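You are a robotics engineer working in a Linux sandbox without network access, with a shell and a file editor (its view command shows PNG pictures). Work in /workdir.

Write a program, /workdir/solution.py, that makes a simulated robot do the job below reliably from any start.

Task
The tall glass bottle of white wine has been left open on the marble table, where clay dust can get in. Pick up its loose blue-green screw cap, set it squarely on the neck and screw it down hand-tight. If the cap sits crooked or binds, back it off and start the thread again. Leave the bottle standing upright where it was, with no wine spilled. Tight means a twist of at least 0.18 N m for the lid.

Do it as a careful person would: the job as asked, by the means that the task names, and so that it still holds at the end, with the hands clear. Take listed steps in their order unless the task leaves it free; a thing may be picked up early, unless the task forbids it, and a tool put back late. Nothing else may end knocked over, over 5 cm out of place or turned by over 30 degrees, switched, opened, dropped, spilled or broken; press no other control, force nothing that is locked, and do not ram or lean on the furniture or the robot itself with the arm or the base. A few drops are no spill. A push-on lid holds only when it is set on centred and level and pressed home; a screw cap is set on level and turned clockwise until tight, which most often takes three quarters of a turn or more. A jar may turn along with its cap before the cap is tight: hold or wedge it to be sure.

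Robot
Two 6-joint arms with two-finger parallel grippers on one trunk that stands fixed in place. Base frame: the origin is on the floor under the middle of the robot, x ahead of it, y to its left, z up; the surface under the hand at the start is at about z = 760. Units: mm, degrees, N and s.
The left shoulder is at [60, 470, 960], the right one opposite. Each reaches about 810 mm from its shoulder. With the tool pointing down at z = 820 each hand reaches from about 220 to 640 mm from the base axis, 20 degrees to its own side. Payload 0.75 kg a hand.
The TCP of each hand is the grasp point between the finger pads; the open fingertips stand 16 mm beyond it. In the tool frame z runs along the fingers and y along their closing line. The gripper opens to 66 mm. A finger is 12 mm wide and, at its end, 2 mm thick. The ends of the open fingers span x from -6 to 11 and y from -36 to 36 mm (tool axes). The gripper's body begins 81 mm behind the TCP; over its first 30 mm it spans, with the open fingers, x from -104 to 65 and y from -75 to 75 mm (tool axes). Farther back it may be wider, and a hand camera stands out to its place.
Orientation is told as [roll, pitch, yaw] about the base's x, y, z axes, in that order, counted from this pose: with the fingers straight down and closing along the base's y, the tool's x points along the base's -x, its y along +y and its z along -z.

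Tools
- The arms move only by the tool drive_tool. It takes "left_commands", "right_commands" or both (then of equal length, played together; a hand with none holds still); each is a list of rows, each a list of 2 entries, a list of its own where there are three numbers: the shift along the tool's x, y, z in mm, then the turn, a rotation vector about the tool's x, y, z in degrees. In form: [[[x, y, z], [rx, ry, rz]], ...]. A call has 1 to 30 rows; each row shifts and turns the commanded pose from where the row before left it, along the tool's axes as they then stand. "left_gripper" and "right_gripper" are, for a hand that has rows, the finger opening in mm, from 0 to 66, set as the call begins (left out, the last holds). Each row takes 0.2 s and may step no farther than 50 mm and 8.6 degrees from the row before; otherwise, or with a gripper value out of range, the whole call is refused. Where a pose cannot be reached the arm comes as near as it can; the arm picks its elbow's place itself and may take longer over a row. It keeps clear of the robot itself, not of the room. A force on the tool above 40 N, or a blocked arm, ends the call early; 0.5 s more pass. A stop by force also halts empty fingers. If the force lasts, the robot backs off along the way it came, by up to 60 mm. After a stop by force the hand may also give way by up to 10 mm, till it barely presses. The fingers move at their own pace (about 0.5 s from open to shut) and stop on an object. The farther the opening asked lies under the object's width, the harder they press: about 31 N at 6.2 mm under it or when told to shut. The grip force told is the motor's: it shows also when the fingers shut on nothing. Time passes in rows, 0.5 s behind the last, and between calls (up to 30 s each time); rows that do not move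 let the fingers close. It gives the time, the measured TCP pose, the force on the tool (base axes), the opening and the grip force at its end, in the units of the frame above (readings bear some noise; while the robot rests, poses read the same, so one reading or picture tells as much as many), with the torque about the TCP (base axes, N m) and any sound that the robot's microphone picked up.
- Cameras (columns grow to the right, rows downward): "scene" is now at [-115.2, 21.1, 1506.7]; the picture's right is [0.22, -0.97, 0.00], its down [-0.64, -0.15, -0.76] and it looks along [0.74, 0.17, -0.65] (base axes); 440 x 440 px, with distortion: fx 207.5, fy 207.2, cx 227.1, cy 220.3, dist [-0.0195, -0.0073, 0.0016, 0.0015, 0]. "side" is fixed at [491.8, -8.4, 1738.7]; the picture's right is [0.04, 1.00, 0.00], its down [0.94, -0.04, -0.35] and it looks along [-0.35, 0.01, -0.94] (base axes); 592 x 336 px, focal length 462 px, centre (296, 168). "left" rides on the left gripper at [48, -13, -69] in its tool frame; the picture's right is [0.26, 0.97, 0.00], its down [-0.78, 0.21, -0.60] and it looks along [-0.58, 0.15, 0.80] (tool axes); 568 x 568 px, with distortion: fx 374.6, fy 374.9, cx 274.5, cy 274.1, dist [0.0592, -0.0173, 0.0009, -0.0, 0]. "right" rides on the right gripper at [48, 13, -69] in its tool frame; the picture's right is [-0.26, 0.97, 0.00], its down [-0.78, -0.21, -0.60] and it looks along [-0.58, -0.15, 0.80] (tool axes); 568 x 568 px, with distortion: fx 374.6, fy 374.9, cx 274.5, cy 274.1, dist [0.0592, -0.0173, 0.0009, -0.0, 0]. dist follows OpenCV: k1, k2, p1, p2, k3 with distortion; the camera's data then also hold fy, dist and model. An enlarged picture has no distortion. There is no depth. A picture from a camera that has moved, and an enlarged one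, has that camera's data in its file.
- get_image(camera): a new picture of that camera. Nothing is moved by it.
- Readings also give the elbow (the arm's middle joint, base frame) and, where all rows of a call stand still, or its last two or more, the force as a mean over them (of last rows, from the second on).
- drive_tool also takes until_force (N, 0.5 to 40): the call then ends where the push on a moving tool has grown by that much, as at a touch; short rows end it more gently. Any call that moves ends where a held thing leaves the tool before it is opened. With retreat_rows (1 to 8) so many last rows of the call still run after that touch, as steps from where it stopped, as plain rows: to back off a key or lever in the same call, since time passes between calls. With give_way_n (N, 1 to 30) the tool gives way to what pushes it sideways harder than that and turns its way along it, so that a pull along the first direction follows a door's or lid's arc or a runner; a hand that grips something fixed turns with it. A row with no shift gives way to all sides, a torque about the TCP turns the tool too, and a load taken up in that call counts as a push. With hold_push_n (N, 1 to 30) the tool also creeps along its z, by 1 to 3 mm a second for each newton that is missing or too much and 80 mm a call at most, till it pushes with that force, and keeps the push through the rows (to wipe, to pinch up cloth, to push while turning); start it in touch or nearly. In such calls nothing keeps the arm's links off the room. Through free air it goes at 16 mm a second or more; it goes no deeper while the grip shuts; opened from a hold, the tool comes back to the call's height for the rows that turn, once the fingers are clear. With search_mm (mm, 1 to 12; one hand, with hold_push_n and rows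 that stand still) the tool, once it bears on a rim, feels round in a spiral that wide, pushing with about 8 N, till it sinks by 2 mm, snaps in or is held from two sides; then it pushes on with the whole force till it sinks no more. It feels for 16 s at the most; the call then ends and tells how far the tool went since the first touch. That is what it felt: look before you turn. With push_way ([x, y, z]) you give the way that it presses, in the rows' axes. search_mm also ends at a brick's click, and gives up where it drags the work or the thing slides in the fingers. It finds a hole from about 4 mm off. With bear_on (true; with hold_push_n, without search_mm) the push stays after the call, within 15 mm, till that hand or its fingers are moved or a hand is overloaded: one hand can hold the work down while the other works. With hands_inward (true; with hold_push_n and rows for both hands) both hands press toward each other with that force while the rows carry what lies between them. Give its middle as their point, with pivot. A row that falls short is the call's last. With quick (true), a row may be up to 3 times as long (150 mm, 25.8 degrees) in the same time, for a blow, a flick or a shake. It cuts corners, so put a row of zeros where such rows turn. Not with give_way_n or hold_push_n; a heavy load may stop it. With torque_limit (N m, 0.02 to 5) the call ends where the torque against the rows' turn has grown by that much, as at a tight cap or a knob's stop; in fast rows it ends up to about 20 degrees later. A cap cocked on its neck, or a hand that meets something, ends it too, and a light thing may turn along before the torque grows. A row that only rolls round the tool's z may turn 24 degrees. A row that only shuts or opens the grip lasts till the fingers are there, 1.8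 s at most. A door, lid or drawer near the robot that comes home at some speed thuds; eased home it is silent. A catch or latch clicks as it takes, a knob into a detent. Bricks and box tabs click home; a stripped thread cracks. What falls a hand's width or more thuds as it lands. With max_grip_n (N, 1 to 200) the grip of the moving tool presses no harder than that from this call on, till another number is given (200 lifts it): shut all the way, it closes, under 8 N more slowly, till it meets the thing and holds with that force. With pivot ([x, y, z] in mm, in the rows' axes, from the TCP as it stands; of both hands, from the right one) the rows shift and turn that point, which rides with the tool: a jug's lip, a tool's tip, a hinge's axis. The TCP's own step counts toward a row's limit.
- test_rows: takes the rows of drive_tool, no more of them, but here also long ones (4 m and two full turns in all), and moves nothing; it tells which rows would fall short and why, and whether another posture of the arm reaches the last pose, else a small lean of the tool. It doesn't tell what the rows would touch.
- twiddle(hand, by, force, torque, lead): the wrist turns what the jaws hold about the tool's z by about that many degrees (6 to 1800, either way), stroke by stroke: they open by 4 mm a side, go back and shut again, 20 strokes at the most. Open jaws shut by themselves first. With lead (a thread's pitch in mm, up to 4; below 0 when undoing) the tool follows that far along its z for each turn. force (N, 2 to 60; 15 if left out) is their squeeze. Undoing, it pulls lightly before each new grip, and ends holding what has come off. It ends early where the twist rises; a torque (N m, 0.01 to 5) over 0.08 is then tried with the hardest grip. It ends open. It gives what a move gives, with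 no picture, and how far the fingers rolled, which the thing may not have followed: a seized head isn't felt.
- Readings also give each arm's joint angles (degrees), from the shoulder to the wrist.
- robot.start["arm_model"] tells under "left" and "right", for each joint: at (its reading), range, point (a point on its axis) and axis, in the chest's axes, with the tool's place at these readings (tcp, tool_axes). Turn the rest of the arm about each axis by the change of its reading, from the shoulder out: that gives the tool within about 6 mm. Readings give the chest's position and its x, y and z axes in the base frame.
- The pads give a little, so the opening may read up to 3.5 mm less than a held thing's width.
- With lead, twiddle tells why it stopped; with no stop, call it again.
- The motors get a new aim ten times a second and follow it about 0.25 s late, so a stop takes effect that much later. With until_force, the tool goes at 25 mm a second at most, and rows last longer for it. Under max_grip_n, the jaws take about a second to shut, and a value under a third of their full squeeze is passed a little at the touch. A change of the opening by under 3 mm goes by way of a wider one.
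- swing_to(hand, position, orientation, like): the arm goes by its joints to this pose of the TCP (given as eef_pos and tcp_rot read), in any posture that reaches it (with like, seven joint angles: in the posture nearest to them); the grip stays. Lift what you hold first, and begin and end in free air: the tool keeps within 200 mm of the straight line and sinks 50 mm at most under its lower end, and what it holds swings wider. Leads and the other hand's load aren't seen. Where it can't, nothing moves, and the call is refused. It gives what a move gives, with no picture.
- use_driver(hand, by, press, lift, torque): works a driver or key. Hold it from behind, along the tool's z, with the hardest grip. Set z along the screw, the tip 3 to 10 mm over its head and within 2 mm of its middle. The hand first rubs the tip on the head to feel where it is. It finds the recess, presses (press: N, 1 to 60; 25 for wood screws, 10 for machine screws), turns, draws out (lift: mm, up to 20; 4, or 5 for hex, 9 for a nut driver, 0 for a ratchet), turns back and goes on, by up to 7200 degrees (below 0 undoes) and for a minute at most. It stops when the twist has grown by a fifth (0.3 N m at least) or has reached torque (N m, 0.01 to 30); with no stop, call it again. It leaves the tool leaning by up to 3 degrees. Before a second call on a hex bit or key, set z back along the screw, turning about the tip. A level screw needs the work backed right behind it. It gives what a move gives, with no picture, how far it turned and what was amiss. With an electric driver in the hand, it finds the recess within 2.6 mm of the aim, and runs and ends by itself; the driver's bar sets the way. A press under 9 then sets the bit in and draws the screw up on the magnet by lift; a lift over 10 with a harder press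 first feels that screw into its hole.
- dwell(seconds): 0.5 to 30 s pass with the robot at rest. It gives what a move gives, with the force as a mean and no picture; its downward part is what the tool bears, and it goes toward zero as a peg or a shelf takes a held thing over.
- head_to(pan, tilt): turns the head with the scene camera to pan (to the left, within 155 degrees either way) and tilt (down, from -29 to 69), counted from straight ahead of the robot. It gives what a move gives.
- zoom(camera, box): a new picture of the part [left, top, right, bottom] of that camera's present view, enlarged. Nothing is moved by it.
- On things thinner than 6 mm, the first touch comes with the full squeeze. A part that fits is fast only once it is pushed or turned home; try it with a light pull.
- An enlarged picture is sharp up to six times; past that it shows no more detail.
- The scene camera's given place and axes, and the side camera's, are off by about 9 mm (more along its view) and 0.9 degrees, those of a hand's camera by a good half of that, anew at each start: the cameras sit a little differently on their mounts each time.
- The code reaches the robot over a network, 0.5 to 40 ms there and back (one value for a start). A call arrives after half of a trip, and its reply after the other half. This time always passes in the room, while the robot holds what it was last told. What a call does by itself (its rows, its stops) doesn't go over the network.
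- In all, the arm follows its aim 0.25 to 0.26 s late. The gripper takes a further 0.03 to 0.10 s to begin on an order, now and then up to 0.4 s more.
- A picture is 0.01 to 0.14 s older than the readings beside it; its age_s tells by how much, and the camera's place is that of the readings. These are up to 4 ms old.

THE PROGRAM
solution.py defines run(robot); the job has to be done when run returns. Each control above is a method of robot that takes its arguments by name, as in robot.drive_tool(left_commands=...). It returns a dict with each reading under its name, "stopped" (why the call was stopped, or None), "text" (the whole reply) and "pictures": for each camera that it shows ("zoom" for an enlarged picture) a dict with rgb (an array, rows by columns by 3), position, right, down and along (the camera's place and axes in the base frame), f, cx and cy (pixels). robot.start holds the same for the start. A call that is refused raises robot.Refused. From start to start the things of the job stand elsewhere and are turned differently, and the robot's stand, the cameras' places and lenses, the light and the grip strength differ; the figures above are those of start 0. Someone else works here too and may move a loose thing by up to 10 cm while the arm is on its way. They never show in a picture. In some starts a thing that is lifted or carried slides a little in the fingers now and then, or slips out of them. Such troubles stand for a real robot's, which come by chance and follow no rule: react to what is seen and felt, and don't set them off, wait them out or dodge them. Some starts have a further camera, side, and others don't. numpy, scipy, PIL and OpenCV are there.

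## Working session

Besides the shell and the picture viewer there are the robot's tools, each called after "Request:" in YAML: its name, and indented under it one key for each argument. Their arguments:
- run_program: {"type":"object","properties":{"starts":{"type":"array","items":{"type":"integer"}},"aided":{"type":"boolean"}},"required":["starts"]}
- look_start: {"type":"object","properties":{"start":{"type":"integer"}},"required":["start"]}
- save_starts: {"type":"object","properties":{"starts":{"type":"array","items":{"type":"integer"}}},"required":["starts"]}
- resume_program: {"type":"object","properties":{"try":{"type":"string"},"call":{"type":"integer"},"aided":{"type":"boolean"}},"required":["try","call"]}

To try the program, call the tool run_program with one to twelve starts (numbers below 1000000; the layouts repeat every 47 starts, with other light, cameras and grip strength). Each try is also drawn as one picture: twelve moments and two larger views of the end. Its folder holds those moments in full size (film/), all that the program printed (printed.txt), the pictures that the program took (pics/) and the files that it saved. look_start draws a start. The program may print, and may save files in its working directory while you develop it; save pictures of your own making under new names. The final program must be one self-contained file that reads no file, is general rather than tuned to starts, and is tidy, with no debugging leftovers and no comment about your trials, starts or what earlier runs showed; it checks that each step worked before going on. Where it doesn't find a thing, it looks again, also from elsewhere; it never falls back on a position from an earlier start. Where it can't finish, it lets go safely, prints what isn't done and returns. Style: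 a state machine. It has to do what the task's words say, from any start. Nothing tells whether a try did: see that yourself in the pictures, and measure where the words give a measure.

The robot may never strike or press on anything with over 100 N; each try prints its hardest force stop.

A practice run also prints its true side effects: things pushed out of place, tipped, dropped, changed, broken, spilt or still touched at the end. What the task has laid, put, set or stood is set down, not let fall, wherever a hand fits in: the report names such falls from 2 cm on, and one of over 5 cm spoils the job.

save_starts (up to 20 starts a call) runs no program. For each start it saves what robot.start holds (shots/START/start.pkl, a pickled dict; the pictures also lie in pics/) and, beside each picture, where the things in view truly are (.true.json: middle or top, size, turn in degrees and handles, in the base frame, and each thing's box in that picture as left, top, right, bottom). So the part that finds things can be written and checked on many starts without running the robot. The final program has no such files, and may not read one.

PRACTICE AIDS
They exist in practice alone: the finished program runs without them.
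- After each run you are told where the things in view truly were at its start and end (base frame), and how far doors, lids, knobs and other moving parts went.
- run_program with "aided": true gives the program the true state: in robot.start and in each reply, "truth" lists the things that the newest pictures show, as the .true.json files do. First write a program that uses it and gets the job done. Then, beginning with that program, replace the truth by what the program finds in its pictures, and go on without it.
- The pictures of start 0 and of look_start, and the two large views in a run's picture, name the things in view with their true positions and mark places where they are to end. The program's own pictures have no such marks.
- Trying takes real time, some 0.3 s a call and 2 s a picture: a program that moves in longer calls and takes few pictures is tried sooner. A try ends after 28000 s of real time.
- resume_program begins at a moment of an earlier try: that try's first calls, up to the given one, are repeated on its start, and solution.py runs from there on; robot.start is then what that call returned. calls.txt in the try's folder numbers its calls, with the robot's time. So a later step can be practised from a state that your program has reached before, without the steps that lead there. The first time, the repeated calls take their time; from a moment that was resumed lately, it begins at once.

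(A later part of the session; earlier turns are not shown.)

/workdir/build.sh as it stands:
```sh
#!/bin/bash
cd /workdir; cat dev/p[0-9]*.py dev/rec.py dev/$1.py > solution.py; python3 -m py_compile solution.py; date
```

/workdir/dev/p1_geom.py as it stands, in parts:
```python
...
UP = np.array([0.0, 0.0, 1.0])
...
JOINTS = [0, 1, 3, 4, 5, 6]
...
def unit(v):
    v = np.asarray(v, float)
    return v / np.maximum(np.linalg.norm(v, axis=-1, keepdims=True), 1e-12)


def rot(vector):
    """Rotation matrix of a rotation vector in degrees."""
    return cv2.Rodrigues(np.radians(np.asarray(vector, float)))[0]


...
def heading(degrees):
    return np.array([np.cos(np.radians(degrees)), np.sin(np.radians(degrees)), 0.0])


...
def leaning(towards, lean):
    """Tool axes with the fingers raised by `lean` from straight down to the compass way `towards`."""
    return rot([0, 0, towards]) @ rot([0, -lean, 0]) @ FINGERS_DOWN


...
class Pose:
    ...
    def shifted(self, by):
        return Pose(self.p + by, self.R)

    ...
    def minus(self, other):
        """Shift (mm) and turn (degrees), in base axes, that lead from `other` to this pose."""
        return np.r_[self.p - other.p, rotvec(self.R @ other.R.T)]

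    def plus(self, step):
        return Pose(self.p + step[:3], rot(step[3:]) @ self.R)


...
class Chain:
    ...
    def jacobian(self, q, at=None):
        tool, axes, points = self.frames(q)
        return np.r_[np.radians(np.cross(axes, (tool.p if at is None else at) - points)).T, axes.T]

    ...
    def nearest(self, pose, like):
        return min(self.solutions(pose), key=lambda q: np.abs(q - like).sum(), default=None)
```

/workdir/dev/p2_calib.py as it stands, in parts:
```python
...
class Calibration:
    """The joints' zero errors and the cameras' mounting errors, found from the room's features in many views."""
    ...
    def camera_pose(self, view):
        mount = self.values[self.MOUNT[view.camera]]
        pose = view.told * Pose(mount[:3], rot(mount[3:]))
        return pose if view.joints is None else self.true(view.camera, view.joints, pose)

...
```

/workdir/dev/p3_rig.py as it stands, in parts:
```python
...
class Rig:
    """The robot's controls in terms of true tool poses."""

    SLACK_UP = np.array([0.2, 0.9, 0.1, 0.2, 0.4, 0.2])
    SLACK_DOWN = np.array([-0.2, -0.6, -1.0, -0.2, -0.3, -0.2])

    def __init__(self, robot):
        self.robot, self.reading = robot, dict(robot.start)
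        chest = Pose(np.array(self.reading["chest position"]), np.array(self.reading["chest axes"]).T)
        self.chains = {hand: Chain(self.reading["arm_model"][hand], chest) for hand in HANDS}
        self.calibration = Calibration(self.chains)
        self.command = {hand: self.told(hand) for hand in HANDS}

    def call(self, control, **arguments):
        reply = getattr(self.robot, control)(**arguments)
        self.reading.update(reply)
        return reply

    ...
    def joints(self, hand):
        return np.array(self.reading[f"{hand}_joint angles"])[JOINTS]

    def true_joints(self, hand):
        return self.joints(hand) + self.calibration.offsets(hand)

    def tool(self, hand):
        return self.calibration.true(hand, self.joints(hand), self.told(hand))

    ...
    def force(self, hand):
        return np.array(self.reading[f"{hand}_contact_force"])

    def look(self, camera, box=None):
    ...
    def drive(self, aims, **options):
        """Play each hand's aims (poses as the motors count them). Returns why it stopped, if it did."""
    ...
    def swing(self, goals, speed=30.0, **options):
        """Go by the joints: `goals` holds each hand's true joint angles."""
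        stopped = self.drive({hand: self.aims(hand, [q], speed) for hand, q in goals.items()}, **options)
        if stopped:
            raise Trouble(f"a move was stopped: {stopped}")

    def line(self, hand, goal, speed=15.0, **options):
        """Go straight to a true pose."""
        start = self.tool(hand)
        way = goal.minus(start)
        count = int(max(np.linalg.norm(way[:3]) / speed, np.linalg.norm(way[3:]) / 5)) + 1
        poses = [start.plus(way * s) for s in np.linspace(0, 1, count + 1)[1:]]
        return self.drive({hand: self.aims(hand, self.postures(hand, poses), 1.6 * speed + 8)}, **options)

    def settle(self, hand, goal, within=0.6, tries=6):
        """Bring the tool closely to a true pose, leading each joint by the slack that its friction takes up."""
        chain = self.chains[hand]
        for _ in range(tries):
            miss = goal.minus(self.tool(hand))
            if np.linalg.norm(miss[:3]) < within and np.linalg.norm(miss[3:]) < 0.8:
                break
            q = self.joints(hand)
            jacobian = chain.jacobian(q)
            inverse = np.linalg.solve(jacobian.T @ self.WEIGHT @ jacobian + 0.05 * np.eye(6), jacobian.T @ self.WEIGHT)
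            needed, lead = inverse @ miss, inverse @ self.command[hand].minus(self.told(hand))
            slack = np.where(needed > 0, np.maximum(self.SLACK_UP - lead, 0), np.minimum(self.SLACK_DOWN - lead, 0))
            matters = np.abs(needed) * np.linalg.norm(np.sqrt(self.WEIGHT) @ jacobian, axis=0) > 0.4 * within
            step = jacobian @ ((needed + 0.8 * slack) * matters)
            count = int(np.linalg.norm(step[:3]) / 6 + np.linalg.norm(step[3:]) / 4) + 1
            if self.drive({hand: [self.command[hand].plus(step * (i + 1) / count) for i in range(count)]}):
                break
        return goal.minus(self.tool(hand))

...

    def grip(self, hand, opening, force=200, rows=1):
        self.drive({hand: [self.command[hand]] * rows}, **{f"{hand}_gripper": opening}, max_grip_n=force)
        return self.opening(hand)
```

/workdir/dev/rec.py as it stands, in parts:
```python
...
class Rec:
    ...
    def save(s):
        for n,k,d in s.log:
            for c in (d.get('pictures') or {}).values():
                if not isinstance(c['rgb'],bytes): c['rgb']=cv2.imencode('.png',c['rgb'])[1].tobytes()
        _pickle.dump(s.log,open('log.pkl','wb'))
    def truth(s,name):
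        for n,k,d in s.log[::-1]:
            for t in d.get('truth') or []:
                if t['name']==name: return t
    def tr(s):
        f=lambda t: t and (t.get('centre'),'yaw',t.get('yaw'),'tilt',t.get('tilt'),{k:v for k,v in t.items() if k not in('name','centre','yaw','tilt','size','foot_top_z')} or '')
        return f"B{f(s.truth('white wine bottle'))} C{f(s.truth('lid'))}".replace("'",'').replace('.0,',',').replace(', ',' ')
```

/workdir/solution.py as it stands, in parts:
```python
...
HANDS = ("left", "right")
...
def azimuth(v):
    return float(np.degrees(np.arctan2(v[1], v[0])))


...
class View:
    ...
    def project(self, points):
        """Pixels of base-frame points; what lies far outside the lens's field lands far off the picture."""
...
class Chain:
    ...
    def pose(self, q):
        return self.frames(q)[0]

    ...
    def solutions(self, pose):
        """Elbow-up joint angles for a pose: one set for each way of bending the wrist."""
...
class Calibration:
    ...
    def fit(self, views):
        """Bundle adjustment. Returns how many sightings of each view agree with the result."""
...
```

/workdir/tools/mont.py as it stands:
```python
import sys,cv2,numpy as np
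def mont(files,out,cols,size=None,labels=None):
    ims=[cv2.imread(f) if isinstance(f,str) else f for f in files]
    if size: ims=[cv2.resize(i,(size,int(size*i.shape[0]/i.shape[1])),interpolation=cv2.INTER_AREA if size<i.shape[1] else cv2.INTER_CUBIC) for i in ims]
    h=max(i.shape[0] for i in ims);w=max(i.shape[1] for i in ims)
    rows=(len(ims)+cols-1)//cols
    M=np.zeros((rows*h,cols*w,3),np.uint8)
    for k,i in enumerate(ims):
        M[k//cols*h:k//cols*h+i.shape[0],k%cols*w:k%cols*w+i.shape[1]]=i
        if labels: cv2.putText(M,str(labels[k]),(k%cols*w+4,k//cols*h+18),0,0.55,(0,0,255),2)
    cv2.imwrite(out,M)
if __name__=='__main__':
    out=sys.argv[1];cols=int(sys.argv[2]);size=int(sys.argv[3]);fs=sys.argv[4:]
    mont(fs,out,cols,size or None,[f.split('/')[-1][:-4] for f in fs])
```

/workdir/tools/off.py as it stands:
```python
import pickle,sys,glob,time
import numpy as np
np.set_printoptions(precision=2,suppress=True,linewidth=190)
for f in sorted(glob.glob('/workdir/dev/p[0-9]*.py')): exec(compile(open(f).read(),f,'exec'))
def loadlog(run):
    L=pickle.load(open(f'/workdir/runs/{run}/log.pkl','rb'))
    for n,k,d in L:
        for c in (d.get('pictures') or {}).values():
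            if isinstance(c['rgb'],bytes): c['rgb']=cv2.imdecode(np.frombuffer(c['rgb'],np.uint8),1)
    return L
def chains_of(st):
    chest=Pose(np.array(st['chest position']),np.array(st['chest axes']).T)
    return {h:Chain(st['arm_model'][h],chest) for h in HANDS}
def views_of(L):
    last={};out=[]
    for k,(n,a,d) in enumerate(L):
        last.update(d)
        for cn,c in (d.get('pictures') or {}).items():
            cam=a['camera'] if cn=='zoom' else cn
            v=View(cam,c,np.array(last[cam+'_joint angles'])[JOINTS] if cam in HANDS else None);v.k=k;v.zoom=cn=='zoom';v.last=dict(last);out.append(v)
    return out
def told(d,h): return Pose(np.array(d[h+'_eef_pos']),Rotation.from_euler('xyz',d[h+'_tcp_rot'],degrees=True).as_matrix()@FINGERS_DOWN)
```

```bash
cd /workdir; cat > tools/stic.py <<'E'
exec(open('/workdir/tools/off.py').read())
run,h=sys.argv[1:3];lo,hi=int(sys.argv[3]),int(sys.argv[4])
L=loadlog(run);ch=chains_of(L[0][2])[h];c=told(L[0][2],h);q0=np.array(L[0][2][h+'_joint angles'])[JOINTS];c0=q0;t0=0
f=lambda v:' '.join('%5.2f'%x for x in v)
for k,(n,a,d) in enumerate(L):
    if n!='drive_tool':continue
    for s,w in a.get(h+'_commands',[]): c=c*Pose(np.array(s),rot(w))
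    q=np.array(d[h+'_joint angles'])[JOINTS];qc=ch.nearest(c,q)
    Jm=ch.jacobian(q)
    tf=Jm.T@np.r_[np.array(d[h+'_contact_force'])/1000*57.3,d[h+'_torque']]
    if lo<=k<hi: print(k,'%.1f'%(d['t']-t0),'dc',f(qc-c0),'| dq',f(q-q0),'| lag',f(qc-q),'| tau',f(tf[:3]))
    q0=q;c0=qc;t0=d['t']
E
python3 tools/stic.py 006_start0 right 2 45
```

```text
2 2.7 dc -7.71 -12.86 35.57  2.19 -68.44 -63.27 | dq -7.70 -11.60 35.10  2.20 -67.60 -63.20 | lag  0.01 -1.21  0.19  0.03 -0.48 -0.08 | tau  0.48 -0.96 -6.09
3 1.1 dc -0.26 -1.14  0.04  0.24 -0.25 -0.29 | dq -0.40 -1.10  0.20  0.70 -0.30 -0.50 | lag  0.15 -1.26  0.03 -0.43 -0.44  0.13 | tau  0.21  1.65 -1.35
4 0.9 dc  0.36 -0.04 -0.91 -0.52 -0.07  0.34 | dq  0.20 -0.20 -0.10 -0.70 -0.20  0.20 | lag  0.32 -1.10 -0.78 -0.25 -0.31  0.26 | tau  0.16  4.28  3.90
5 1.6 dc  0.10  1.66  0.80  0.02 -0.01 -0.01 | dq  0.10  0.00  0.20 -0.10 -0.50  0.10 | lag  0.32  0.57 -0.18 -0.13  0.18  0.15 | tau  0.03 -3.05 -3.67
6 0.7 dc -0.00  0.34 -0.77  0.45  0.71 -0.00 | dq  0.10  0.30 -0.50  0.00  1.00  0.20 | lag  0.22  0.61 -0.45  0.33 -0.11 -0.05 | tau -0.28  2.75  6.60
7 0.9 dc -0.40 -1.15  0.76  0.00 -0.52 -0.00 | dq -0.40  0.00  0.20  0.70 -0.50 -0.40 | lag  0.21 -0.55  0.11 -0.37 -0.14  0.35 | tau  0.12 -2.11 -5.18
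8 0.8 dc  0.31 -0.26  0.16 -0.46  0.47  0.18 | dq  0.10  0.00  0.50 -0.30 -0.10  0.00 | lag  0.42 -0.81 -0.23 -0.53  0.44  0.53 | tau -0.35 -1.36 -5.74
9 0.8 dc  0.07 -0.45  0.64 -0.11 -0.86  0.01 | dq  0.30 -0.10  0.20 -0.50 -0.10  0.30 | lag  0.19 -1.17  0.21 -0.15 -0.33  0.24 | tau -0.90 -1.45 -6.32
10 0.8 dc -0.54 -0.46  0.29  0.70 -0.28 -0.63 | dq -0.30 -0.30  0.10  0.60  0.00 -0.30 | lag -0.05 -1.33  0.39 -0.05 -0.60 -0.09 | tau  0.68 -0.82 -5.84
11 1.1 dc -0.24  2.60 -2.17  0.01 -0.00 -0.32 | dq -0.40  0.70 -1.30  0.40 -0.60 -0.50 | lag  0.11  0.57 -0.48 -0.44 -0.00  0.09 | tau  0.57  2.61  6.72
12 1.1 dc  0.33  0.47  0.54 -0.42  1.06  0.32 | dq  0.10  0.10  0.30 -0.50  0.50  0.10 | lag  0.33  0.94 -0.24 -0.36  0.56  0.31 | tau -0.22 -3.06 -3.47
13 1.0 dc  0.14  0.07 -0.84  0.56  0.20 -0.01 | dq  0.20  0.30  0.00  0.50  0.40  0.00 | lag  0.27  0.70 -1.08 -0.31  0.36  0.30 | tau  0.08  0.72  3.34
14 1.3 dc -0.41 -1.20 -0.23 -0.32 -0.61  0.00 | dq -0.20  0.00 -0.50 -0.50 -0.10  0.00 | lag  0.06 -0.50 -0.82 -0.13 -0.16  0.30 | tau -0.16  1.76  1.02
15 0.9 dc  0.28 -0.30  1.00  0.37 -0.00  0.01 | dq  0.10  0.00  0.10  0.30 -0.20  0.10 | lag  0.24 -0.79  0.09 -0.05  0.04  0.22 | tau -0.28 -0.54 -4.22
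16 0.7 dc -0.00 -0.25  0.23 -0.28  0.44 -0.01 | dq  0.00  0.00  0.10  0.00  0.40  0.10 | lag  0.24 -1.05  0.22 -0.33  0.08  0.11 | tau  0.44  0.86 -1.45
17 0.8 dc  0.30 -1.05  1.54 -0.39 -1.13  0.33 | dq  0.20 -0.60  1.00 -0.30 -0.30  0.10 | lag  0.34 -1.50  0.76 -0.41 -0.75  0.34 | tau -0.21 -1.34 -6.21
18 0.7 dc  0.09 -0.54  0.61 -0.01 -0.61  0.01 | dq  0.10 -0.60  0.80 -0.20 -0.80  0.10 | lag  0.33 -1.44  0.57 -0.23 -0.56  0.25 | tau -1.15 -0.41 -5.02
19 0.9 dc  0.71 -0.81  1.02 -0.47 -0.08  0.86 | dq  0.80 -0.70  0.90 -0.70 -0.30  1.00 | lag  0.24 -1.55  0.69  0.00 -0.34  0.11 | tau -0.97 -0.78 -5.77
20 0.7 dc -0.41 -0.24  0.34  0.32  0.01  0.00 | dq -0.20 -0.30  0.40  0.70  0.00 -0.20 | lag  0.04 -1.49  0.63 -0.38 -0.34  0.31 | tau  0.43 -1.18 -6.10
21 1.3 dc  0.28  2.03  0.02 -0.50 -0.02 -0.00 | dq -0.10  0.00  0.60 -0.50 -0.30 -0.20 | lag  0.41  0.54  0.05 -0.38 -0.05  0.51 | tau -0.59 -0.66  0.74
22 0.9 dc  0.19  0.42 -1.50  0.01  0.64  0.25 | dq  0.20  0.30 -0.60  0.00  0.30  0.30 | lag  0.41  0.66 -0.85 -0.37  0.29  0.46 | tau -0.53  2.19  6.36
23 1.2 dc  0.01 -1.11 -0.30 -0.02  0.00  0.01 | dq  0.10  0.00 -0.40 -0.20  0.10  0.00 | lag  0.31 -0.46 -0.74 -0.19  0.19  0.46 | tau -0.88  3.99  5.26
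24 0.9 dc -0.45 -0.25  0.92  0.42 -0.00  0.01 | dq  0.00  0.00  0.00  0.20  0.00  0.30 | lag -0.14 -0.71  0.17  0.04  0.19  0.17 | tau  0.00 -1.74 -5.06
25 0.8 dc  0.34 -0.68  1.37 -0.32 -0.92  0.01 | dq  0.00 -0.10  1.20  0.00 -0.60  0.00 | lag  0.20 -1.29  0.34 -0.28 -0.13  0.18 | tau -0.25 -0.50 -5.61
26 0.9 dc  0.10 -0.67  0.17 -0.22  0.02 -0.00 | dq  0.00 -0.40  0.20 -0.10  0.20 -0.20 | lag  0.30 -1.57  0.30 -0.40 -0.30  0.37 | tau -0.36  1.86 -1.16
27 0.7 dc  0.06 -0.20  0.04 -0.01 -0.26  0.00 | dq  0.10 -0.50  0.00 -0.20 -0.20  0.10 | lag  0.26 -1.26  0.35 -0.21 -0.37  0.28 | tau -0.55 -0.15 -4.33
28 1.3 dc -0.40  1.97  0.09  0.47 -0.07 -0.00 | dq -0.10  0.00  0.60  0.40 -0.50  0.10 | lag -0.04  0.70 -0.17 -0.13  0.06  0.17 | tau  0.24 -1.10  0.27
29 0.7 dc  0.26  0.39 -1.16 -0.29  0.67 -0.01 | dq -0.10  0.30 -0.70  0.00  0.80  0.10 | lag  0.33  0.80 -0.63 -0.42 -0.07  0.07 | tau -0.16  2.39  6.81
30 1.0 dc  0.25  0.70 -1.04 -0.42 -0.29 -0.01 | dq  0.20  0.80 -1.00 -0.50  0.00 -0.10 | lag  0.37  0.70 -0.67 -0.34 -0.36  0.16 | tau -0.31  1.88  5.81
31 0.9 dc  0.05 -1.19  0.85  0.55 -0.13  0.01 | dq  0.10  0.00  0.00  0.60 -0.20 -0.20 | lag  0.33 -0.49  0.18 -0.39 -0.29  0.37 | tau -0.88 -1.23 -4.85
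32 0.9 dc -0.44 -0.28  0.27 -0.44  0.01  0.23 | dq -0.20  0.00  0.30 -0.30  0.00  0.10 | lag  0.09 -0.76  0.15 -0.53 -0.29  0.50 | tau  0.40  1.77 -0.38
33 0.7 dc  0.28 -0.22  0.05 -0.00  0.00  0.00 | dq  0.00  0.00  0.10 -0.10 -0.20  0.10 | lag  0.36 -0.98  0.10 -0.43 -0.08  0.40 | tau -0.33 -1.20 -5.90
34 0.9 dc  0.16 -0.14 -1.05 -0.00  0.64 -0.00 | dq  0.20  0.00 -0.60 -0.20  0.80  0.20 | lag  0.32 -1.12 -0.35 -0.23 -0.24  0.20 | tau  0.08  4.21  4.08
35 0.7 dc  0.00 -0.11  0.78  0.44 -0.52  0.02 | dq  0.20 -0.10  0.00  0.00 -0.30  0.30 | lag  0.13 -1.13  0.43  0.21 -0.46 -0.08 | tau -0.35 -0.40 -4.25
36 0.9 dc -1.09  0.00  0.62  0.66 -0.38 -1.27 | dq -0.90  0.00  0.90  0.90 -0.80 -1.20 | lag -0.06 -1.13  0.16 -0.04 -0.04 -0.15 | tau  0.15 -0.94 -5.95
37 1.2 dc  0.00  1.67 -1.12  0.00  0.56 -0.20 | dq -0.10  0.00 -0.30  0.00  0.50 -0.10 | lag  0.04  0.54 -0.66 -0.03  0.02 -0.24 | tau  0.04  2.53  6.17
38 0.7 dc  0.26  0.38 -0.01  0.00 -0.42 -0.00 | dq  0.00  0.10  0.00  0.40  0.00 -0.50 | lag  0.30  0.82 -0.67 -0.43 -0.40  0.25 | tau -0.36  1.06  5.07
39 0.7 dc  0.03  0.17 -0.41 -0.38 -0.10  0.32 | dq  0.00  0.30 -0.50 -0.20 -0.10  0.00 | lag  0.33  0.69 -0.58 -0.61 -0.40  0.57 | tau -0.34  1.44  5.74
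40 0.9 dc  0.01 -1.21  0.89 -0.20  0.00  0.27 | dq  0.20  0.00  0.20 -0.80 -0.20  0.80 | lag  0.14 -0.52  0.11 -0.01 -0.20  0.04 | tau -1.01 -2.13 -5.39
41 0.7 dc -0.38 -0.27  0.25  0.63  0.57 -0.53 | dq -0.30  0.00  0.40  0.70  0.00 -0.30 | lag  0.05 -0.79 -0.05 -0.08  0.37 -0.18 | tau  0.34 -0.84 -5.30
42 0.9 dc  0.28 -0.15 -1.04 -0.25  0.14 -0.01 | dq  0.00  0.00 -0.20  0.00  0.40 -0.30 | lag  0.33 -0.94 -0.88 -0.33  0.11  0.11 | tau -0.59  4.80  4.43
43 0.7 dc  0.17 -0.15 -0.02 -0.24 -0.57  0.29 | dq  0.40 -0.20 -0.10 -0.40 -0.60  0.40 | lag  0.11 -0.89 -0.80 -0.18  0.14  0.00 | tau -0.19  1.54 -1.56
44 0.9 dc -0.48 -0.08  0.80  0.50  0.54 -0.33 | dq -0.30  0.00  0.00  0.40  0.60 -0.30 | lag -0.07 -0.97 -0.01 -0.08  0.08 -0.03 | tau  0.20  1.12 -2.40
```

```bash
cd /workdir; cat > dev/e3.py <<'E'
def run(robot):
    rec=Rec(robot);r=Rig(rec);h='right'
    try:
        r.swing({'left':r.chains['left'].nearest(Pose(np.array([280,400,1150.]),leaning(0,0)),r.joints('left'))})
        for mode,gain,dz,nrow in [('open',0,2,1),('int',0.7,2,1),('int',0.7,1,1),('int',0.7,2,3),('int',1.0,0,1)]:
            g=Pose(np.array([390,-30,1150.]),leaning(55,45))
            r.swing({h:r.chains[h].nearest(g.shifted([0,0,25]),r.joints(h))})
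            r.line(h,g,speed=5)
            out=[]
            for i in range(14):
                m=g.minus(r.tool(h));out.append(m[:3])
                st=np.r_[gain*m[:2],-dz,0,0,0];g=g.shifted([0,0,-dz])
                r.drive({h:[r.command[h].plus(st*(k+1)/nrow) for k in range(nrow)]})
            out=np.array(out);u=heading(55);v=heading(145)
            print(mode,gain,dz,nrow,'\n rad',out@u,'\n tan',out@v,'\n z  ',out[:,2])
    finally: rec.save()
E
./build.sh e3
```

```text
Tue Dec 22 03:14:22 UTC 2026
```

Request:
run_program:
  starts: [0]
  aided: true

```text
start 0: the program ran to its end; ended at 73 s after 81 calls; force stops 0; side effects: none; picture: runs/007_start0/film.png
truly, at the start (base frame, mm): white wine bottle middle [389.0, 41.0, 908.0], turned 18.0 degrees; lid middle [370.0, -70.0, 772.0], turned -180.0 degrees; glaze jar lid middle [580.0, 70.0, 844.0], turned -90.0 degrees; stirring stick middle [579.0, -80.0, 853.0], turned -177.0 degrees; glaze brush middle [571.0, -70.0, 854.0], turned -174.0 degrees
truly, at the end (base frame, mm): white wine bottle middle [389.0, 41.0, 908.0], turned 18.0 degrees; small spray bottle trigger middle [543.0, 549.0, 940.0], turned to -0.0 degrees (shut 0.0, open 20.0); glaze jar lid middle [580.0, 70.0, 844.0], turned -90.0 degrees; lid middle [370.0, -70.0, 772.0], turned -180.0 degrees; brush beaker middle [600.0, -70.0, 808.0], turned -180.0 degrees; small spray bottle middle [548.0, 519.0, 872.0], turned -80.0 degrees; glaze jar middle [580.0, 70.0, 804.0], turned -90.0 degrees
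truly, parts that move: small spray bottle trigger turns from 0 (shut) to 20 (open) degrees: -0 at the start, -0 to -0 on the way, -0 at the end
open 0 2 1 
 rad [-2.11 -2.2  -2.64 -2.86 -3.03 -3.33 -3.3  -2.86 -3.2  -3.06 -2.75 -2.75 -2.94 -3.22] 
 tan [1.45 1.39 1.33 1.29 1.54 1.45 1.23 1.29 1.43 1.4  1.49 1.49 1.24 1.29] 
 z   [10.8  9.7 11.   9.2  9.   8.6  9.4  9.6 10.6 11.1 11.2 11.  10.2  9.7]
int 0.7 2 1 
 rad [-1.08 -1.22 -1.   -0.81 -0.06 -0.52 -0.16 -0.08  0.07  0.53  0.61  0.39  0.25 -0.13] 
 tan [ 1.2   1.22  1.25  0.29  0.08 -0.12 -0.11 -0.06 -0.44 -0.24 -0.18 -0.21 -0.19 -0.34] 
 z   [ 3.6  4.4  7.6 10.3 10.8 10.2 11.6 11.2 10.2 10.9  9.2  7.4  7.6  7. ]
int 0.7 1 1 
 rad [-2.17 -1.56 -0.97  0.21  0.16  0.74  0.85  0.28  0.23 -0.07  0.01 -0.13 -0.49 -0.38] 
 tan [ 0.31  0.13  0.17  0.39  0.48  0.52  0.35 -0.05 -0.33 -0.42 -0.36 -0.34 -0.34 -0.51] 
 z   [ 5.4  9.5 10.4  9.9  9.9  9.9  9.   8.   8.   7.5  8.4  7.3  6.8  6.4]
int 0.7 2 3 
 rad [-0.09 -0.43 -0.49 -0.46 -0.57  0.02 -0.07 -0.03 -0.29 -0.45 -0.03 -0.25 -0.37 -0.11] 
 tan [ 1.52  0.43 -0.34 -0.57 -0.4  -0.72 -0.78  0.22  0.41  0.29  0.22  0.19  0.35  0.16] 
 z   [1.1 2.  3.  3.1 4.9 7.8 8.1 8.9 7.2 7.2 9.4 9.  7.9 7.7]
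int 1.0 0 1 
 rad [ 1.19  1.11  1.11  0.72  0.19 -0.39 -0.25 -0.33 -0.41 -0.41 -0.49 -0.49 -0.47 -0.47] 
 tan [ 0.22  0.16  0.16  0.02  0.25  0.21 -0.17 -0.23 -0.29 -0.29 -0.34 -0.34 -0.2  -0.2 ] 
 z   [ 1.8  2.   2.   1.  -0.4 -0.8 -1.2 -1.2 -1.2 -1.2 -1.3 -1.2 -1.  -0.9]
```

```bash
cd /workdir; python3 - <<'E'
s=open('dev/p3_rig.py').read()
a=s.index("    def settle(");b=s.index("    def grip(")
s=s[:a]+'''    def nudge(self, hand, step, **options):
        """Move the command by a shift and a turn in base axes."""
        count = int(np.linalg.norm(step[:3]) / 6 + np.linalg.norm(step[3:]) / 4) + 1
        return self.drive({hand: [self.command[hand].plus(step * (i + 1) / count) for i in range(count)]}, **options)

    def settle(self, hand, goal, across=0.8, height=1.5, tries=8):
        """Correct the command until the tool, which friction holds back, stands at a true pose."""
        for _ in range(tries):
            miss = goal.minus(self.tool(hand))
            if np.hypot(*miss[:2]) < across and abs(miss[2]) < height and np.linalg.norm(miss[3:]) < 1.0:
                break
            if self.nudge(hand, miss * [0.85, 0.85, 0.85, 0.6, 0.6, 0.6]):
                break
        return goal.minus(self.tool(hand))

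'''+s[b:]
a=s.index("    SLACK_UP");b=s.index("    def __init__")
s=s[:a]+s[b:]
open('dev/p3_rig.py','w').write(s)
E
cat > dev/x_common.py <<'E'
SURVEY=[(0,0,1150,10,10,0),(22,-20,1130,-5,25,0),(10,30,1125,0,45,0),(-6,-30,1130,40,35,0),(20,-50,1160,50,5,0),(12,0,1140,15,22,30),(30,20,1130,25,40,-20)]
def survey(r,B):
    views=[]
    for k,(da,dr,z,dh,lean_,roll) in enumerate(SURVEY):
        goals={}
        for h,s in zip(HANDS,(1,-1)):
            ch=r.chains[h];d=(B-ch.shoulder)[:2];a0=azimuth(d);rad=np.clip(np.hypot(*d)-190,260,380)+dr
            p=ch.shoulder+rad*heading(a0+s*da);p[2]=z
            goals[h]=[q for q in ch.solutions(Pose(p,leaning(a0+s*dh,lean_)@rot([0,0,s*roll]))) if q[4]>0][0]
        r.swing(goals,speed=35)
        views+=[r.look(h) for h in HANDS]
    return views
def zoom_at(r,cam,P,half,ref):
    u=ref.project(P);u=np.clip(u,half,ref.size-half)
    return r.look(cam,[u[0]-half,u[1]-half,u[0]+half,u[1]+half])
def show(r,rec,h,tag,goal=None):
    d=r.reading;t=r.tool(h)
    print(f"[{len(rec.log)-1}] {tag} t={d['t']:.0f} p={t.p.round(1)}",'' if goal is None else f"miss={goal.minus(t).round(1)}",f"F={r.force(h)} T={d[h+'_torque']} w={d[h+'_gripper_width']} g={d[h+'_gripper_force']}",rec.tr(),d['stopped'] or '')
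E
cat > build.sh <<'E'
#!/bin/bash
cd /workdir; cat dev/p[0-9]*.py dev/rec.py dev/x_common.py dev/$1.py > solution.py; python3 -m py_compile solution.py; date
E
cat > dev/e4.py <<'E'
def run(robot):
    rec=Rec(robot);r=Rig(rec)
    try:
        B=np.array(rec.truth('white wine bottle')['centre']);B[2]=1056
        C=np.array([370,-70,772.]) if rec.truth('lid') is None else np.array(rec.truth('lid')['centre'])
        r.call('head_to',pan=5,tilt=47)
        V=survey(r,B)
        sc=r.look('scene')
        V+=[zoom_at(r,'scene',[520,y,850],70,sc) for y in (120,-150)]
        n=r.calibration.fit(V);print(n);c=r.calibration
        print(c.values.reshape(5,6));print(np.sqrt(c.covariance.diagonal()).reshape(5,6))
        h='right';az=azimuth(C-r.chains[h].shoulder)
        R=leaning(az,45)
        for back in (120,70,35):
            g=Pose(C+[0,0,6]-back*R[:,2],R)
            if back==120: r.swing({h:r.chains[h].nearest(g.shifted([0,0,120]),r.true_joints(h))})
            r.line(h,g);r.settle(h,g,2,3);show(r,rec,h,'cap',g);print(r.joints(h));v=r.look(h)
        zoom_at(r,h,C,130,v)
        g=g.shifted([0,0,40]-60*heading(az));r.line(h,g)
        az=azimuth(B-r.chains[h].shoulder);R=leaning(az,45)
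        r.swing({h:r.chains[h].nearest(Pose(B+[0,0,60]-100*heading(az),R),[50,0,90,0,40,0])})
        g=Pose(B+[0,0,40],R);r.line(h,g);r.settle(h,g);show(r,rec,h,'hover',g);v=r.look(h);zoom_at(r,h,B,130,v)
        h='left';az=azimuth(B-r.chains[h].shoulder);R=leaning(az,90)
        for back in (150,70,30,0):
            g=Pose(B-[0,0,50]-back*R[:,2],R)
            if back==150: r.swing({h:r.chains[h].nearest(g,[50,0,90,0,-40,0])})
            r.line(h,g);r.settle(h,g,2,3);show(r,rec,h,'neck',g);print(r.joints(h));v=r.look(h)
        zoom_at(r,h,B,130,v)
        v=r.look('right');sc=r.look('scene');zoom_at(r,'scene',B,37,sc);r.look('side')
    finally: rec.save()
E
./build.sh e4
```

```text
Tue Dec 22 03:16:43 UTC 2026
```

Request:
run_program:
  starts: [0]
  aided: true

```text
start 0: the program crashed; ended at 45 s after 59 calls; force stops 0; side effects: none; picture: runs/008_start0/film.png
truly, at the start (base frame, mm): white wine bottle middle [389.0, 41.0, 908.0], turned 18.0 degrees; lid middle [370.0, -70.0, 772.0], turned -180.0 degrees; glaze jar lid middle [580.0, 70.0, 844.0], turned -90.0 degrees; stirring stick middle [579.0, -80.0, 853.0], turned -177.0 degrees; glaze brush middle [571.0, -70.0, 854.0], turned -174.0 degrees
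truly, at the end (base frame, mm): white wine bottle middle [389.0, 41.0, 908.0], turned 18.0 degrees; glaze jar lid middle [580.0, 70.0, 844.0], turned -90.0 degrees; lid middle [370.0, -70.0, 772.0], turned -180.0 degrees; stirring stick middle [579.0, -80.0, 853.0], turned -177.0 degrees; glaze brush middle [571.0, -70.0, 854.0], turned -174.0 degrees; glaze jar middle [580.0, 70.0, 804.0], turned -90.0 degrees; brush beaker middle [600.0, -70.0, 808.0], turned -180.0 degrees; bisque tile middle [550.0, 220.0, 764.0], turned -176.0 degrees; round paintbrush middle [715.0, 166.0, 827.0], turned 175.0 degrees; round-end wooden modelling tool middle [725.0, 161.0, 832.0], turned -159.0 degrees; wedge-end wooden modelling tool middle [738.0, 164.0, 837.0], turned 177.0 degrees; pointed wooden modelling tool middle [721.0, 214.0, 842.0], turned -153.0 degrees; pointed wooden modelling tool middle [731.0, 209.0, 833.0], turned -173.0 degrees; tool mug middle [730.0, 197.0, 800.0], turned 64.0 degrees; slant-end wooden modelling tool middle [747.0, 205.0, 847.0], turned -150.0 degrees; mop paintbrush middle [700.0, 279.0, 829.0], turned -162.0 degrees
truly, parts that move: small spray bottle trigger turns from 0 (shut) to 20 (open) degrees: -0 at the start, -0 to -0 on the way, -0 at the end; banding wheel top turns from 0 (shut) to 360 (open) degrees: 0 at the start, 0 to 0 on the way, 0 at the end
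9 41 908.0] yaw 18 tilt 0 ) C([370 -70 772.0] yaw -180 tilt 0 ) 
[ 51.5   9.4 135.4  -1.5  -7.5   2.4]
[31] cap t=26 p=[ 340.7 -108.7  826.9] miss=[-1.  -0.5  0.6 -0.3 -0.1  0.3] F=[-6.  -9.8  6.6] T=[-0.38, 0.3, 0.06] w=65.9 g=0.1 B([389 41 908.0] yaw 18 tilt 0 ) C([370 -70 772.0] yaw -180 tilt 0 ) 
[ 51.5  20.3 128.3   0.1 -11.1   1.4]
[33] cap t=27 p=[353.7 -91.  804.8] miss=[ 1.2  1.4 -2.1 -0.2 -0.1  0.2] F=[ -5.7 -10.4   7.7] T=[-0.38, 0.31, 0.03] w=65.9 g=0.0 B([389 41 908.0] yaw 18 tilt 0 ) C([370 -70 772.0] yaw -180 tilt 0 ) 
[ 51.6  26.5 123.4   0.6 -12.4   0.9]
[39] hover t=34 p=[ 389.1   41.4 1097.5] miss=[-0.1 -0.4 -1.5 -0.3  0.3 -0. ] F=[-1.9 -1.5  2.7] T=[-0.38, 0.18, -0.01] w=65.9 g=0.0 B([389 41 908.0] yaw 18 tilt 0 ) C([370 -70 772.0] yaw -180 tilt 0 ) 
[44] neck t=38 p=[ 297.   159.2 1006.5] miss=[ 0.7  0.9 -0.5  0.3  0.1  0.1] F=[ 3.9 -3.5 -1.8] T=[-0.34, -0.26, -0.09] w=66.0 g=0.1 B([389 41 908.0] yaw 18 tilt 0 ) C([370 -70 772.0] yaw -180 tilt 0 ) 
[ 53.6  -4.1 154.2  -1.2 -62.3  -2.7]
[47] neck t=41 p=[ 346.1   97.1 1006.7] miss=[ 0.3 -0.6 -0.7  0.  -0.   0.1] F=[-8.3  9.8  2.8] T=[-0.34, -0.24, 0.06] w=66.0 g=0.0 B([389 41 908.0] yaw 18 tilt 0 ) C([370 -70 772.0] yaw -180 tilt 0 ) 
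[ 53.4   7.  138.2  -1.5 -57.   -2.6]
[50] neck t=43 p=[ 370.8   64.8 1004.6] miss=[-0.1  0.   1.4 -0.  -0.3  0.1] F=[-5.9  9.5  6.4] T=[0.41, 0.29, -0.07] w=66.0 g=0.0 B([389 41 908.0] yaw 18 tilt 0 ) C([370 -70 772.0] yaw -180 tilt 0 ) 
[ 53.4  12.6 129.5  -1.5 -53.8  -2.4]
[53] neck t=45 p=[ 389.8   40.9 1004. ] miss=[-0.8  0.1  2.  -0.1 -0.3  0.2] F=[-5.6 10.2  5.8] T=[0.44, 0.23, -0.05] w=66.0 g=0.1 B([389 41 908.0] yaw 18 tilt 0 ) C([370 -70 772.0] yaw -180 tilt 0 ) 
[ 53.3  16.7 122.8  -1.7 -51.2  -2.3]
Traceback (most recent call last):
  File "solution.py", line 537, in run
    v=r.look('right');sc=r.look('scene');zoom_at(r,'scene',B,37,sc);r.look('side')
                                                                    ~~~~~~^^^^^^^^
  File "solution.py", line 382, in look
    view.pose = self.calibration.camera_pose(view)
                ~~~~~~~~~~~~~~~~~~~~~~~~~~~~^^^^^^
  File "solution.py", line 216, in camera_pose
    mount = self.values[self.MOUNT[view.camera]]
                        ~~~~~~~~~~^^^^^^^^^^^^^
KeyError: 'side'
```

```bash
cd /workdir; head -16 runs/008_start0/printed.txt | cut -c1-200; P=runs/008_start0/pics; ls $P/*.png | xargs -n1 basename | tr '\n' ' '; python3 tools/mont.py out/a.png 4 480 $(ls $P/*.png | tail -15 | grep -v scene| grep -v side | tail -12)
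```

```text
[ 56  67  77  82  49  89  23  29  42  44  77 106  54  59  36  33]
[[-0.98 -0.   -0.8   1.21  2.7   2.74]
 [-3.03 -0.36  2.22  0.09 -0.36 -0.03]
 [ 0.67 -0.62 -0.   -0.27 -1.99 -0.96]
 [-2.21  2.3   0.62 -0.27 -0.73 -0.34]
 [-0.03  6.44 -1.85  0.48 -0.54 -0.89]]
[[0.2  0.36 0.39 0.07 0.16 0.49]
 [0.82 0.88 0.91 0.09 0.29 0.39]
 [0.17 0.35 0.37 0.07 0.15 0.49]
 [0.81 0.92 0.94 0.09 0.29 0.39]
 [3.44 2.42 2.36 0.16 0.18 0.12]]
[28] cap t=24 p=[ 318.5 -135.8  863.1] miss=[-0.4 -1.3 -0.3 -0.3  0.2 -0.2] F=[2.5 2.9 7.7] T=[-0.33, 0.29, 0.05] w=65.9 g=0.0 B([389 41 908.0] yaw 18 tilt 0 ) C([370 -70 772.0] yaw -180 tilt 0 ) 
[ 51.5   9.4 135.4  -1.5  -7.5   2.4]
[31] cap t=26 p=[ 340.7 -108.7  826.9] miss=[-1.  -0.5  0.6 -0.3 -0.1  0.3] F=[-6.  -9.8  6.6] T=[-0.38, 0.3, 0.06] w=65.9 g=0.1 B([389 41 908.0] yaw 18 tilt 0 ) C([370 -70 772.0] yaw -180 tilt 0 ) 
[ 51.5  20.3 128.3   0.1 -11.1   1.4]
[33] cap t=27 p=[353.7 -91.  804.8] miss=[ 1.2  1.4 -2.1 -0.2 -0.1  0.2] F=[ -5.7 -10.4   7.7] T=[-0.38, 0.31, 0.03] w=65.9 g=0.0 B([389 41 908.0] yaw 18 tilt 0 ) C([370 -70 772.0] yaw -180 tilt 0 ) 
000_left.png 000_right.png 000_scene.png 000_side.png 003_left.png 004_right.png 006_left.png 007_right.png 010_left.png 011_right.png 013_left.png 014_right.png 016_left.png 017_right.png 020_left.png 021_right.png 023_left.png 024_right.png 025_scene.png 026_zoom.png 027_zoom.png 032_right.png 035_right.png 037_right.png 038_zoom.png 045_right.png 046_zoom.png 050_left.png 054_left.png 057_left.png 060_left.png 061_zoom.png 062_right.png 063_scene.png 064_zoom.png 065_side.png 
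```

View /workdir/out/a.png

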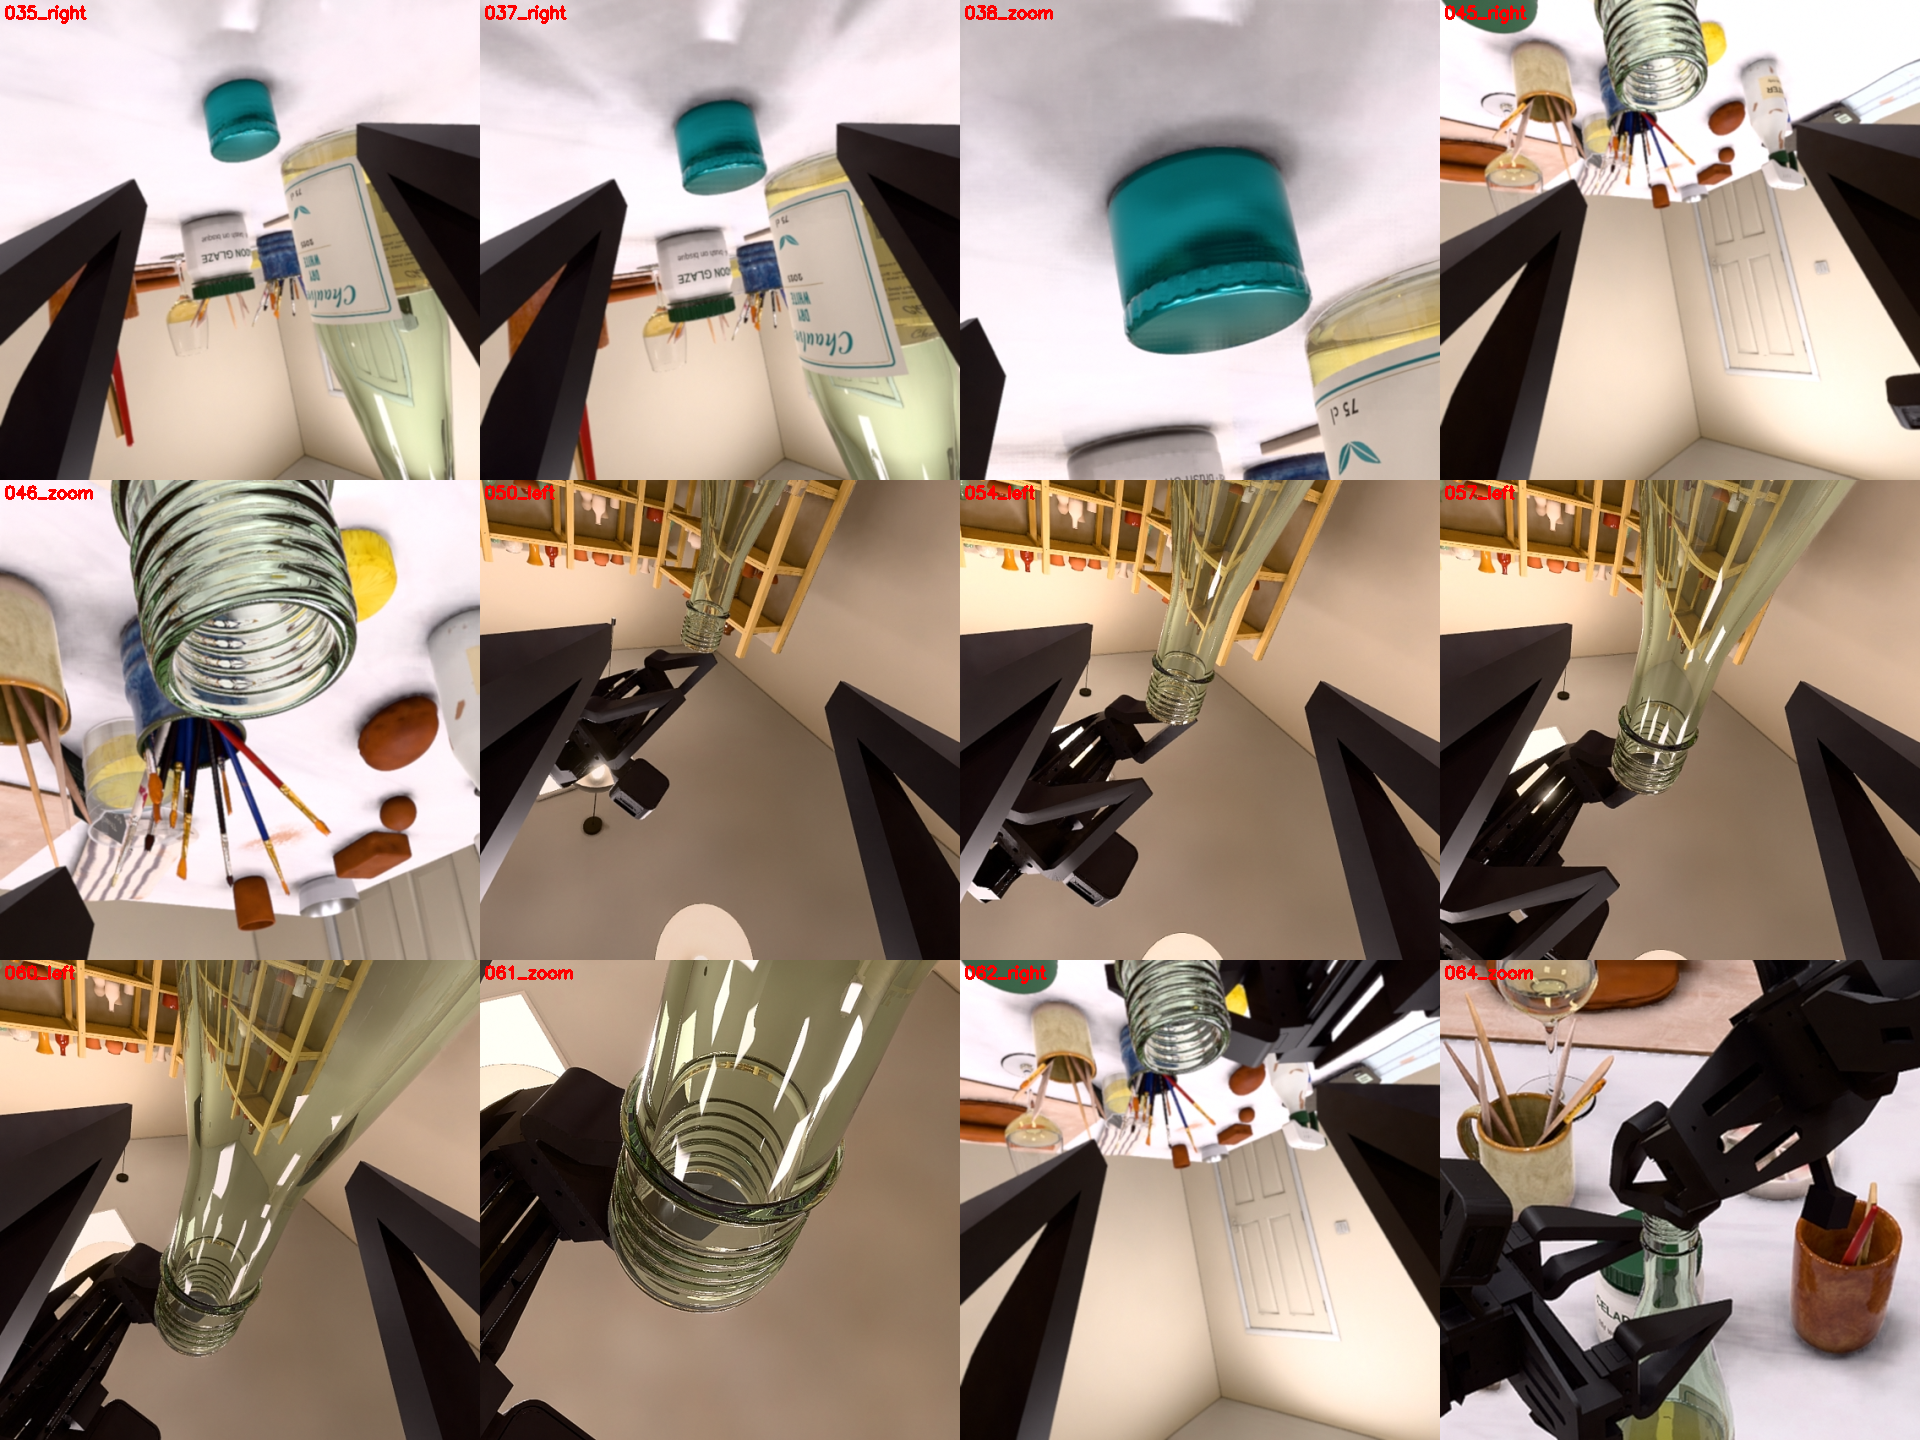

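```bash
cd /workdir; cat >> tools/off.py <<'E'
sys.path.insert(0,'/workdir/tools')
from mont import mont
def calibrated(run,nsurvey=24):
    L=loadlog(run);ch=chains_of(L[0][2]);V=[v for v in views_of(L) if v.camera!='side' and v.k>0]
    c=Calibration(ch);S=[v for v in V if v.k<=nsurvey+2 and (v.camera in HANDS or v.zoom)];c.fit(S)
    for v in V:
        if v not in S: v.pose=c.camera_pose(v)
    return L,V,c,S
def rectify(v,B,z0,z1,half,s):
    d=unit((B-v.pose.p)*[1,1,0]);side=np.cross(d,UP)
    zz,xx=np.meshgrid(np.arange(z1,z0,-1/s),np.arange(-half,half,1/s),indexing='ij')
    u=v.project(B*[1,1,0]+zz[...,None]*UP+xx[...,None]*side).astype(np.float32)
    return cv2.remap(v.rgb,u[...,0],u[...,1],cv2.INTER_CUBIC)[...,::-1].copy()
E
cat > /tmp/t.py <<'E'
exec(open('/workdir/tools/off.py').read())
L,V,c,S=calibrated('008_start0')
print([(v.k,v.camera) for v in V])
B=np.array([389,41,0.])
ims=[]
for v in V:
    if v.k<=26 or v.k in(29,):
        im=rectify(v,B,730,1090,50,2)
        for z in range(760,1090,50): cv2.line(im,(0,(1090-z)*2),(12,(1090-z)*2),(0,0,255))
        cv2.line(im,(100,0),(100,40),(0,0,255));cv2.line(im,(90,68),(110,68),(0,0,255));ims.append(im)
mont(ims,'/workdir/out/a.png',9,None,[f'{v.k}{v.camera[0]}' for v in V])
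E
python3 /tmp/t.py
```

```text
[(3, 'left'), (4, 'right'), (6, 'left'), (7, 'right'), (9, 'left'), (10, 'right'), (12, 'left'), (13, 'right'), (15, 'left'), (16, 'right'), (18, 'left'), (19, 'right'), (21, 'left'), (22, 'right'), (23, 'scene'), (24, 'scene'), (25, 'scene'), (29, 'right'), (32, 'right'), (34, 'right'), (35, 'right'), (40, 'right'), (41, 'right'), (45, 'left'), (48, 'left'), (51, 'left'), (54, 'left'), (55, 'left'), (56, 'right'), (57, 'scene'), (58, 'scene')]
```

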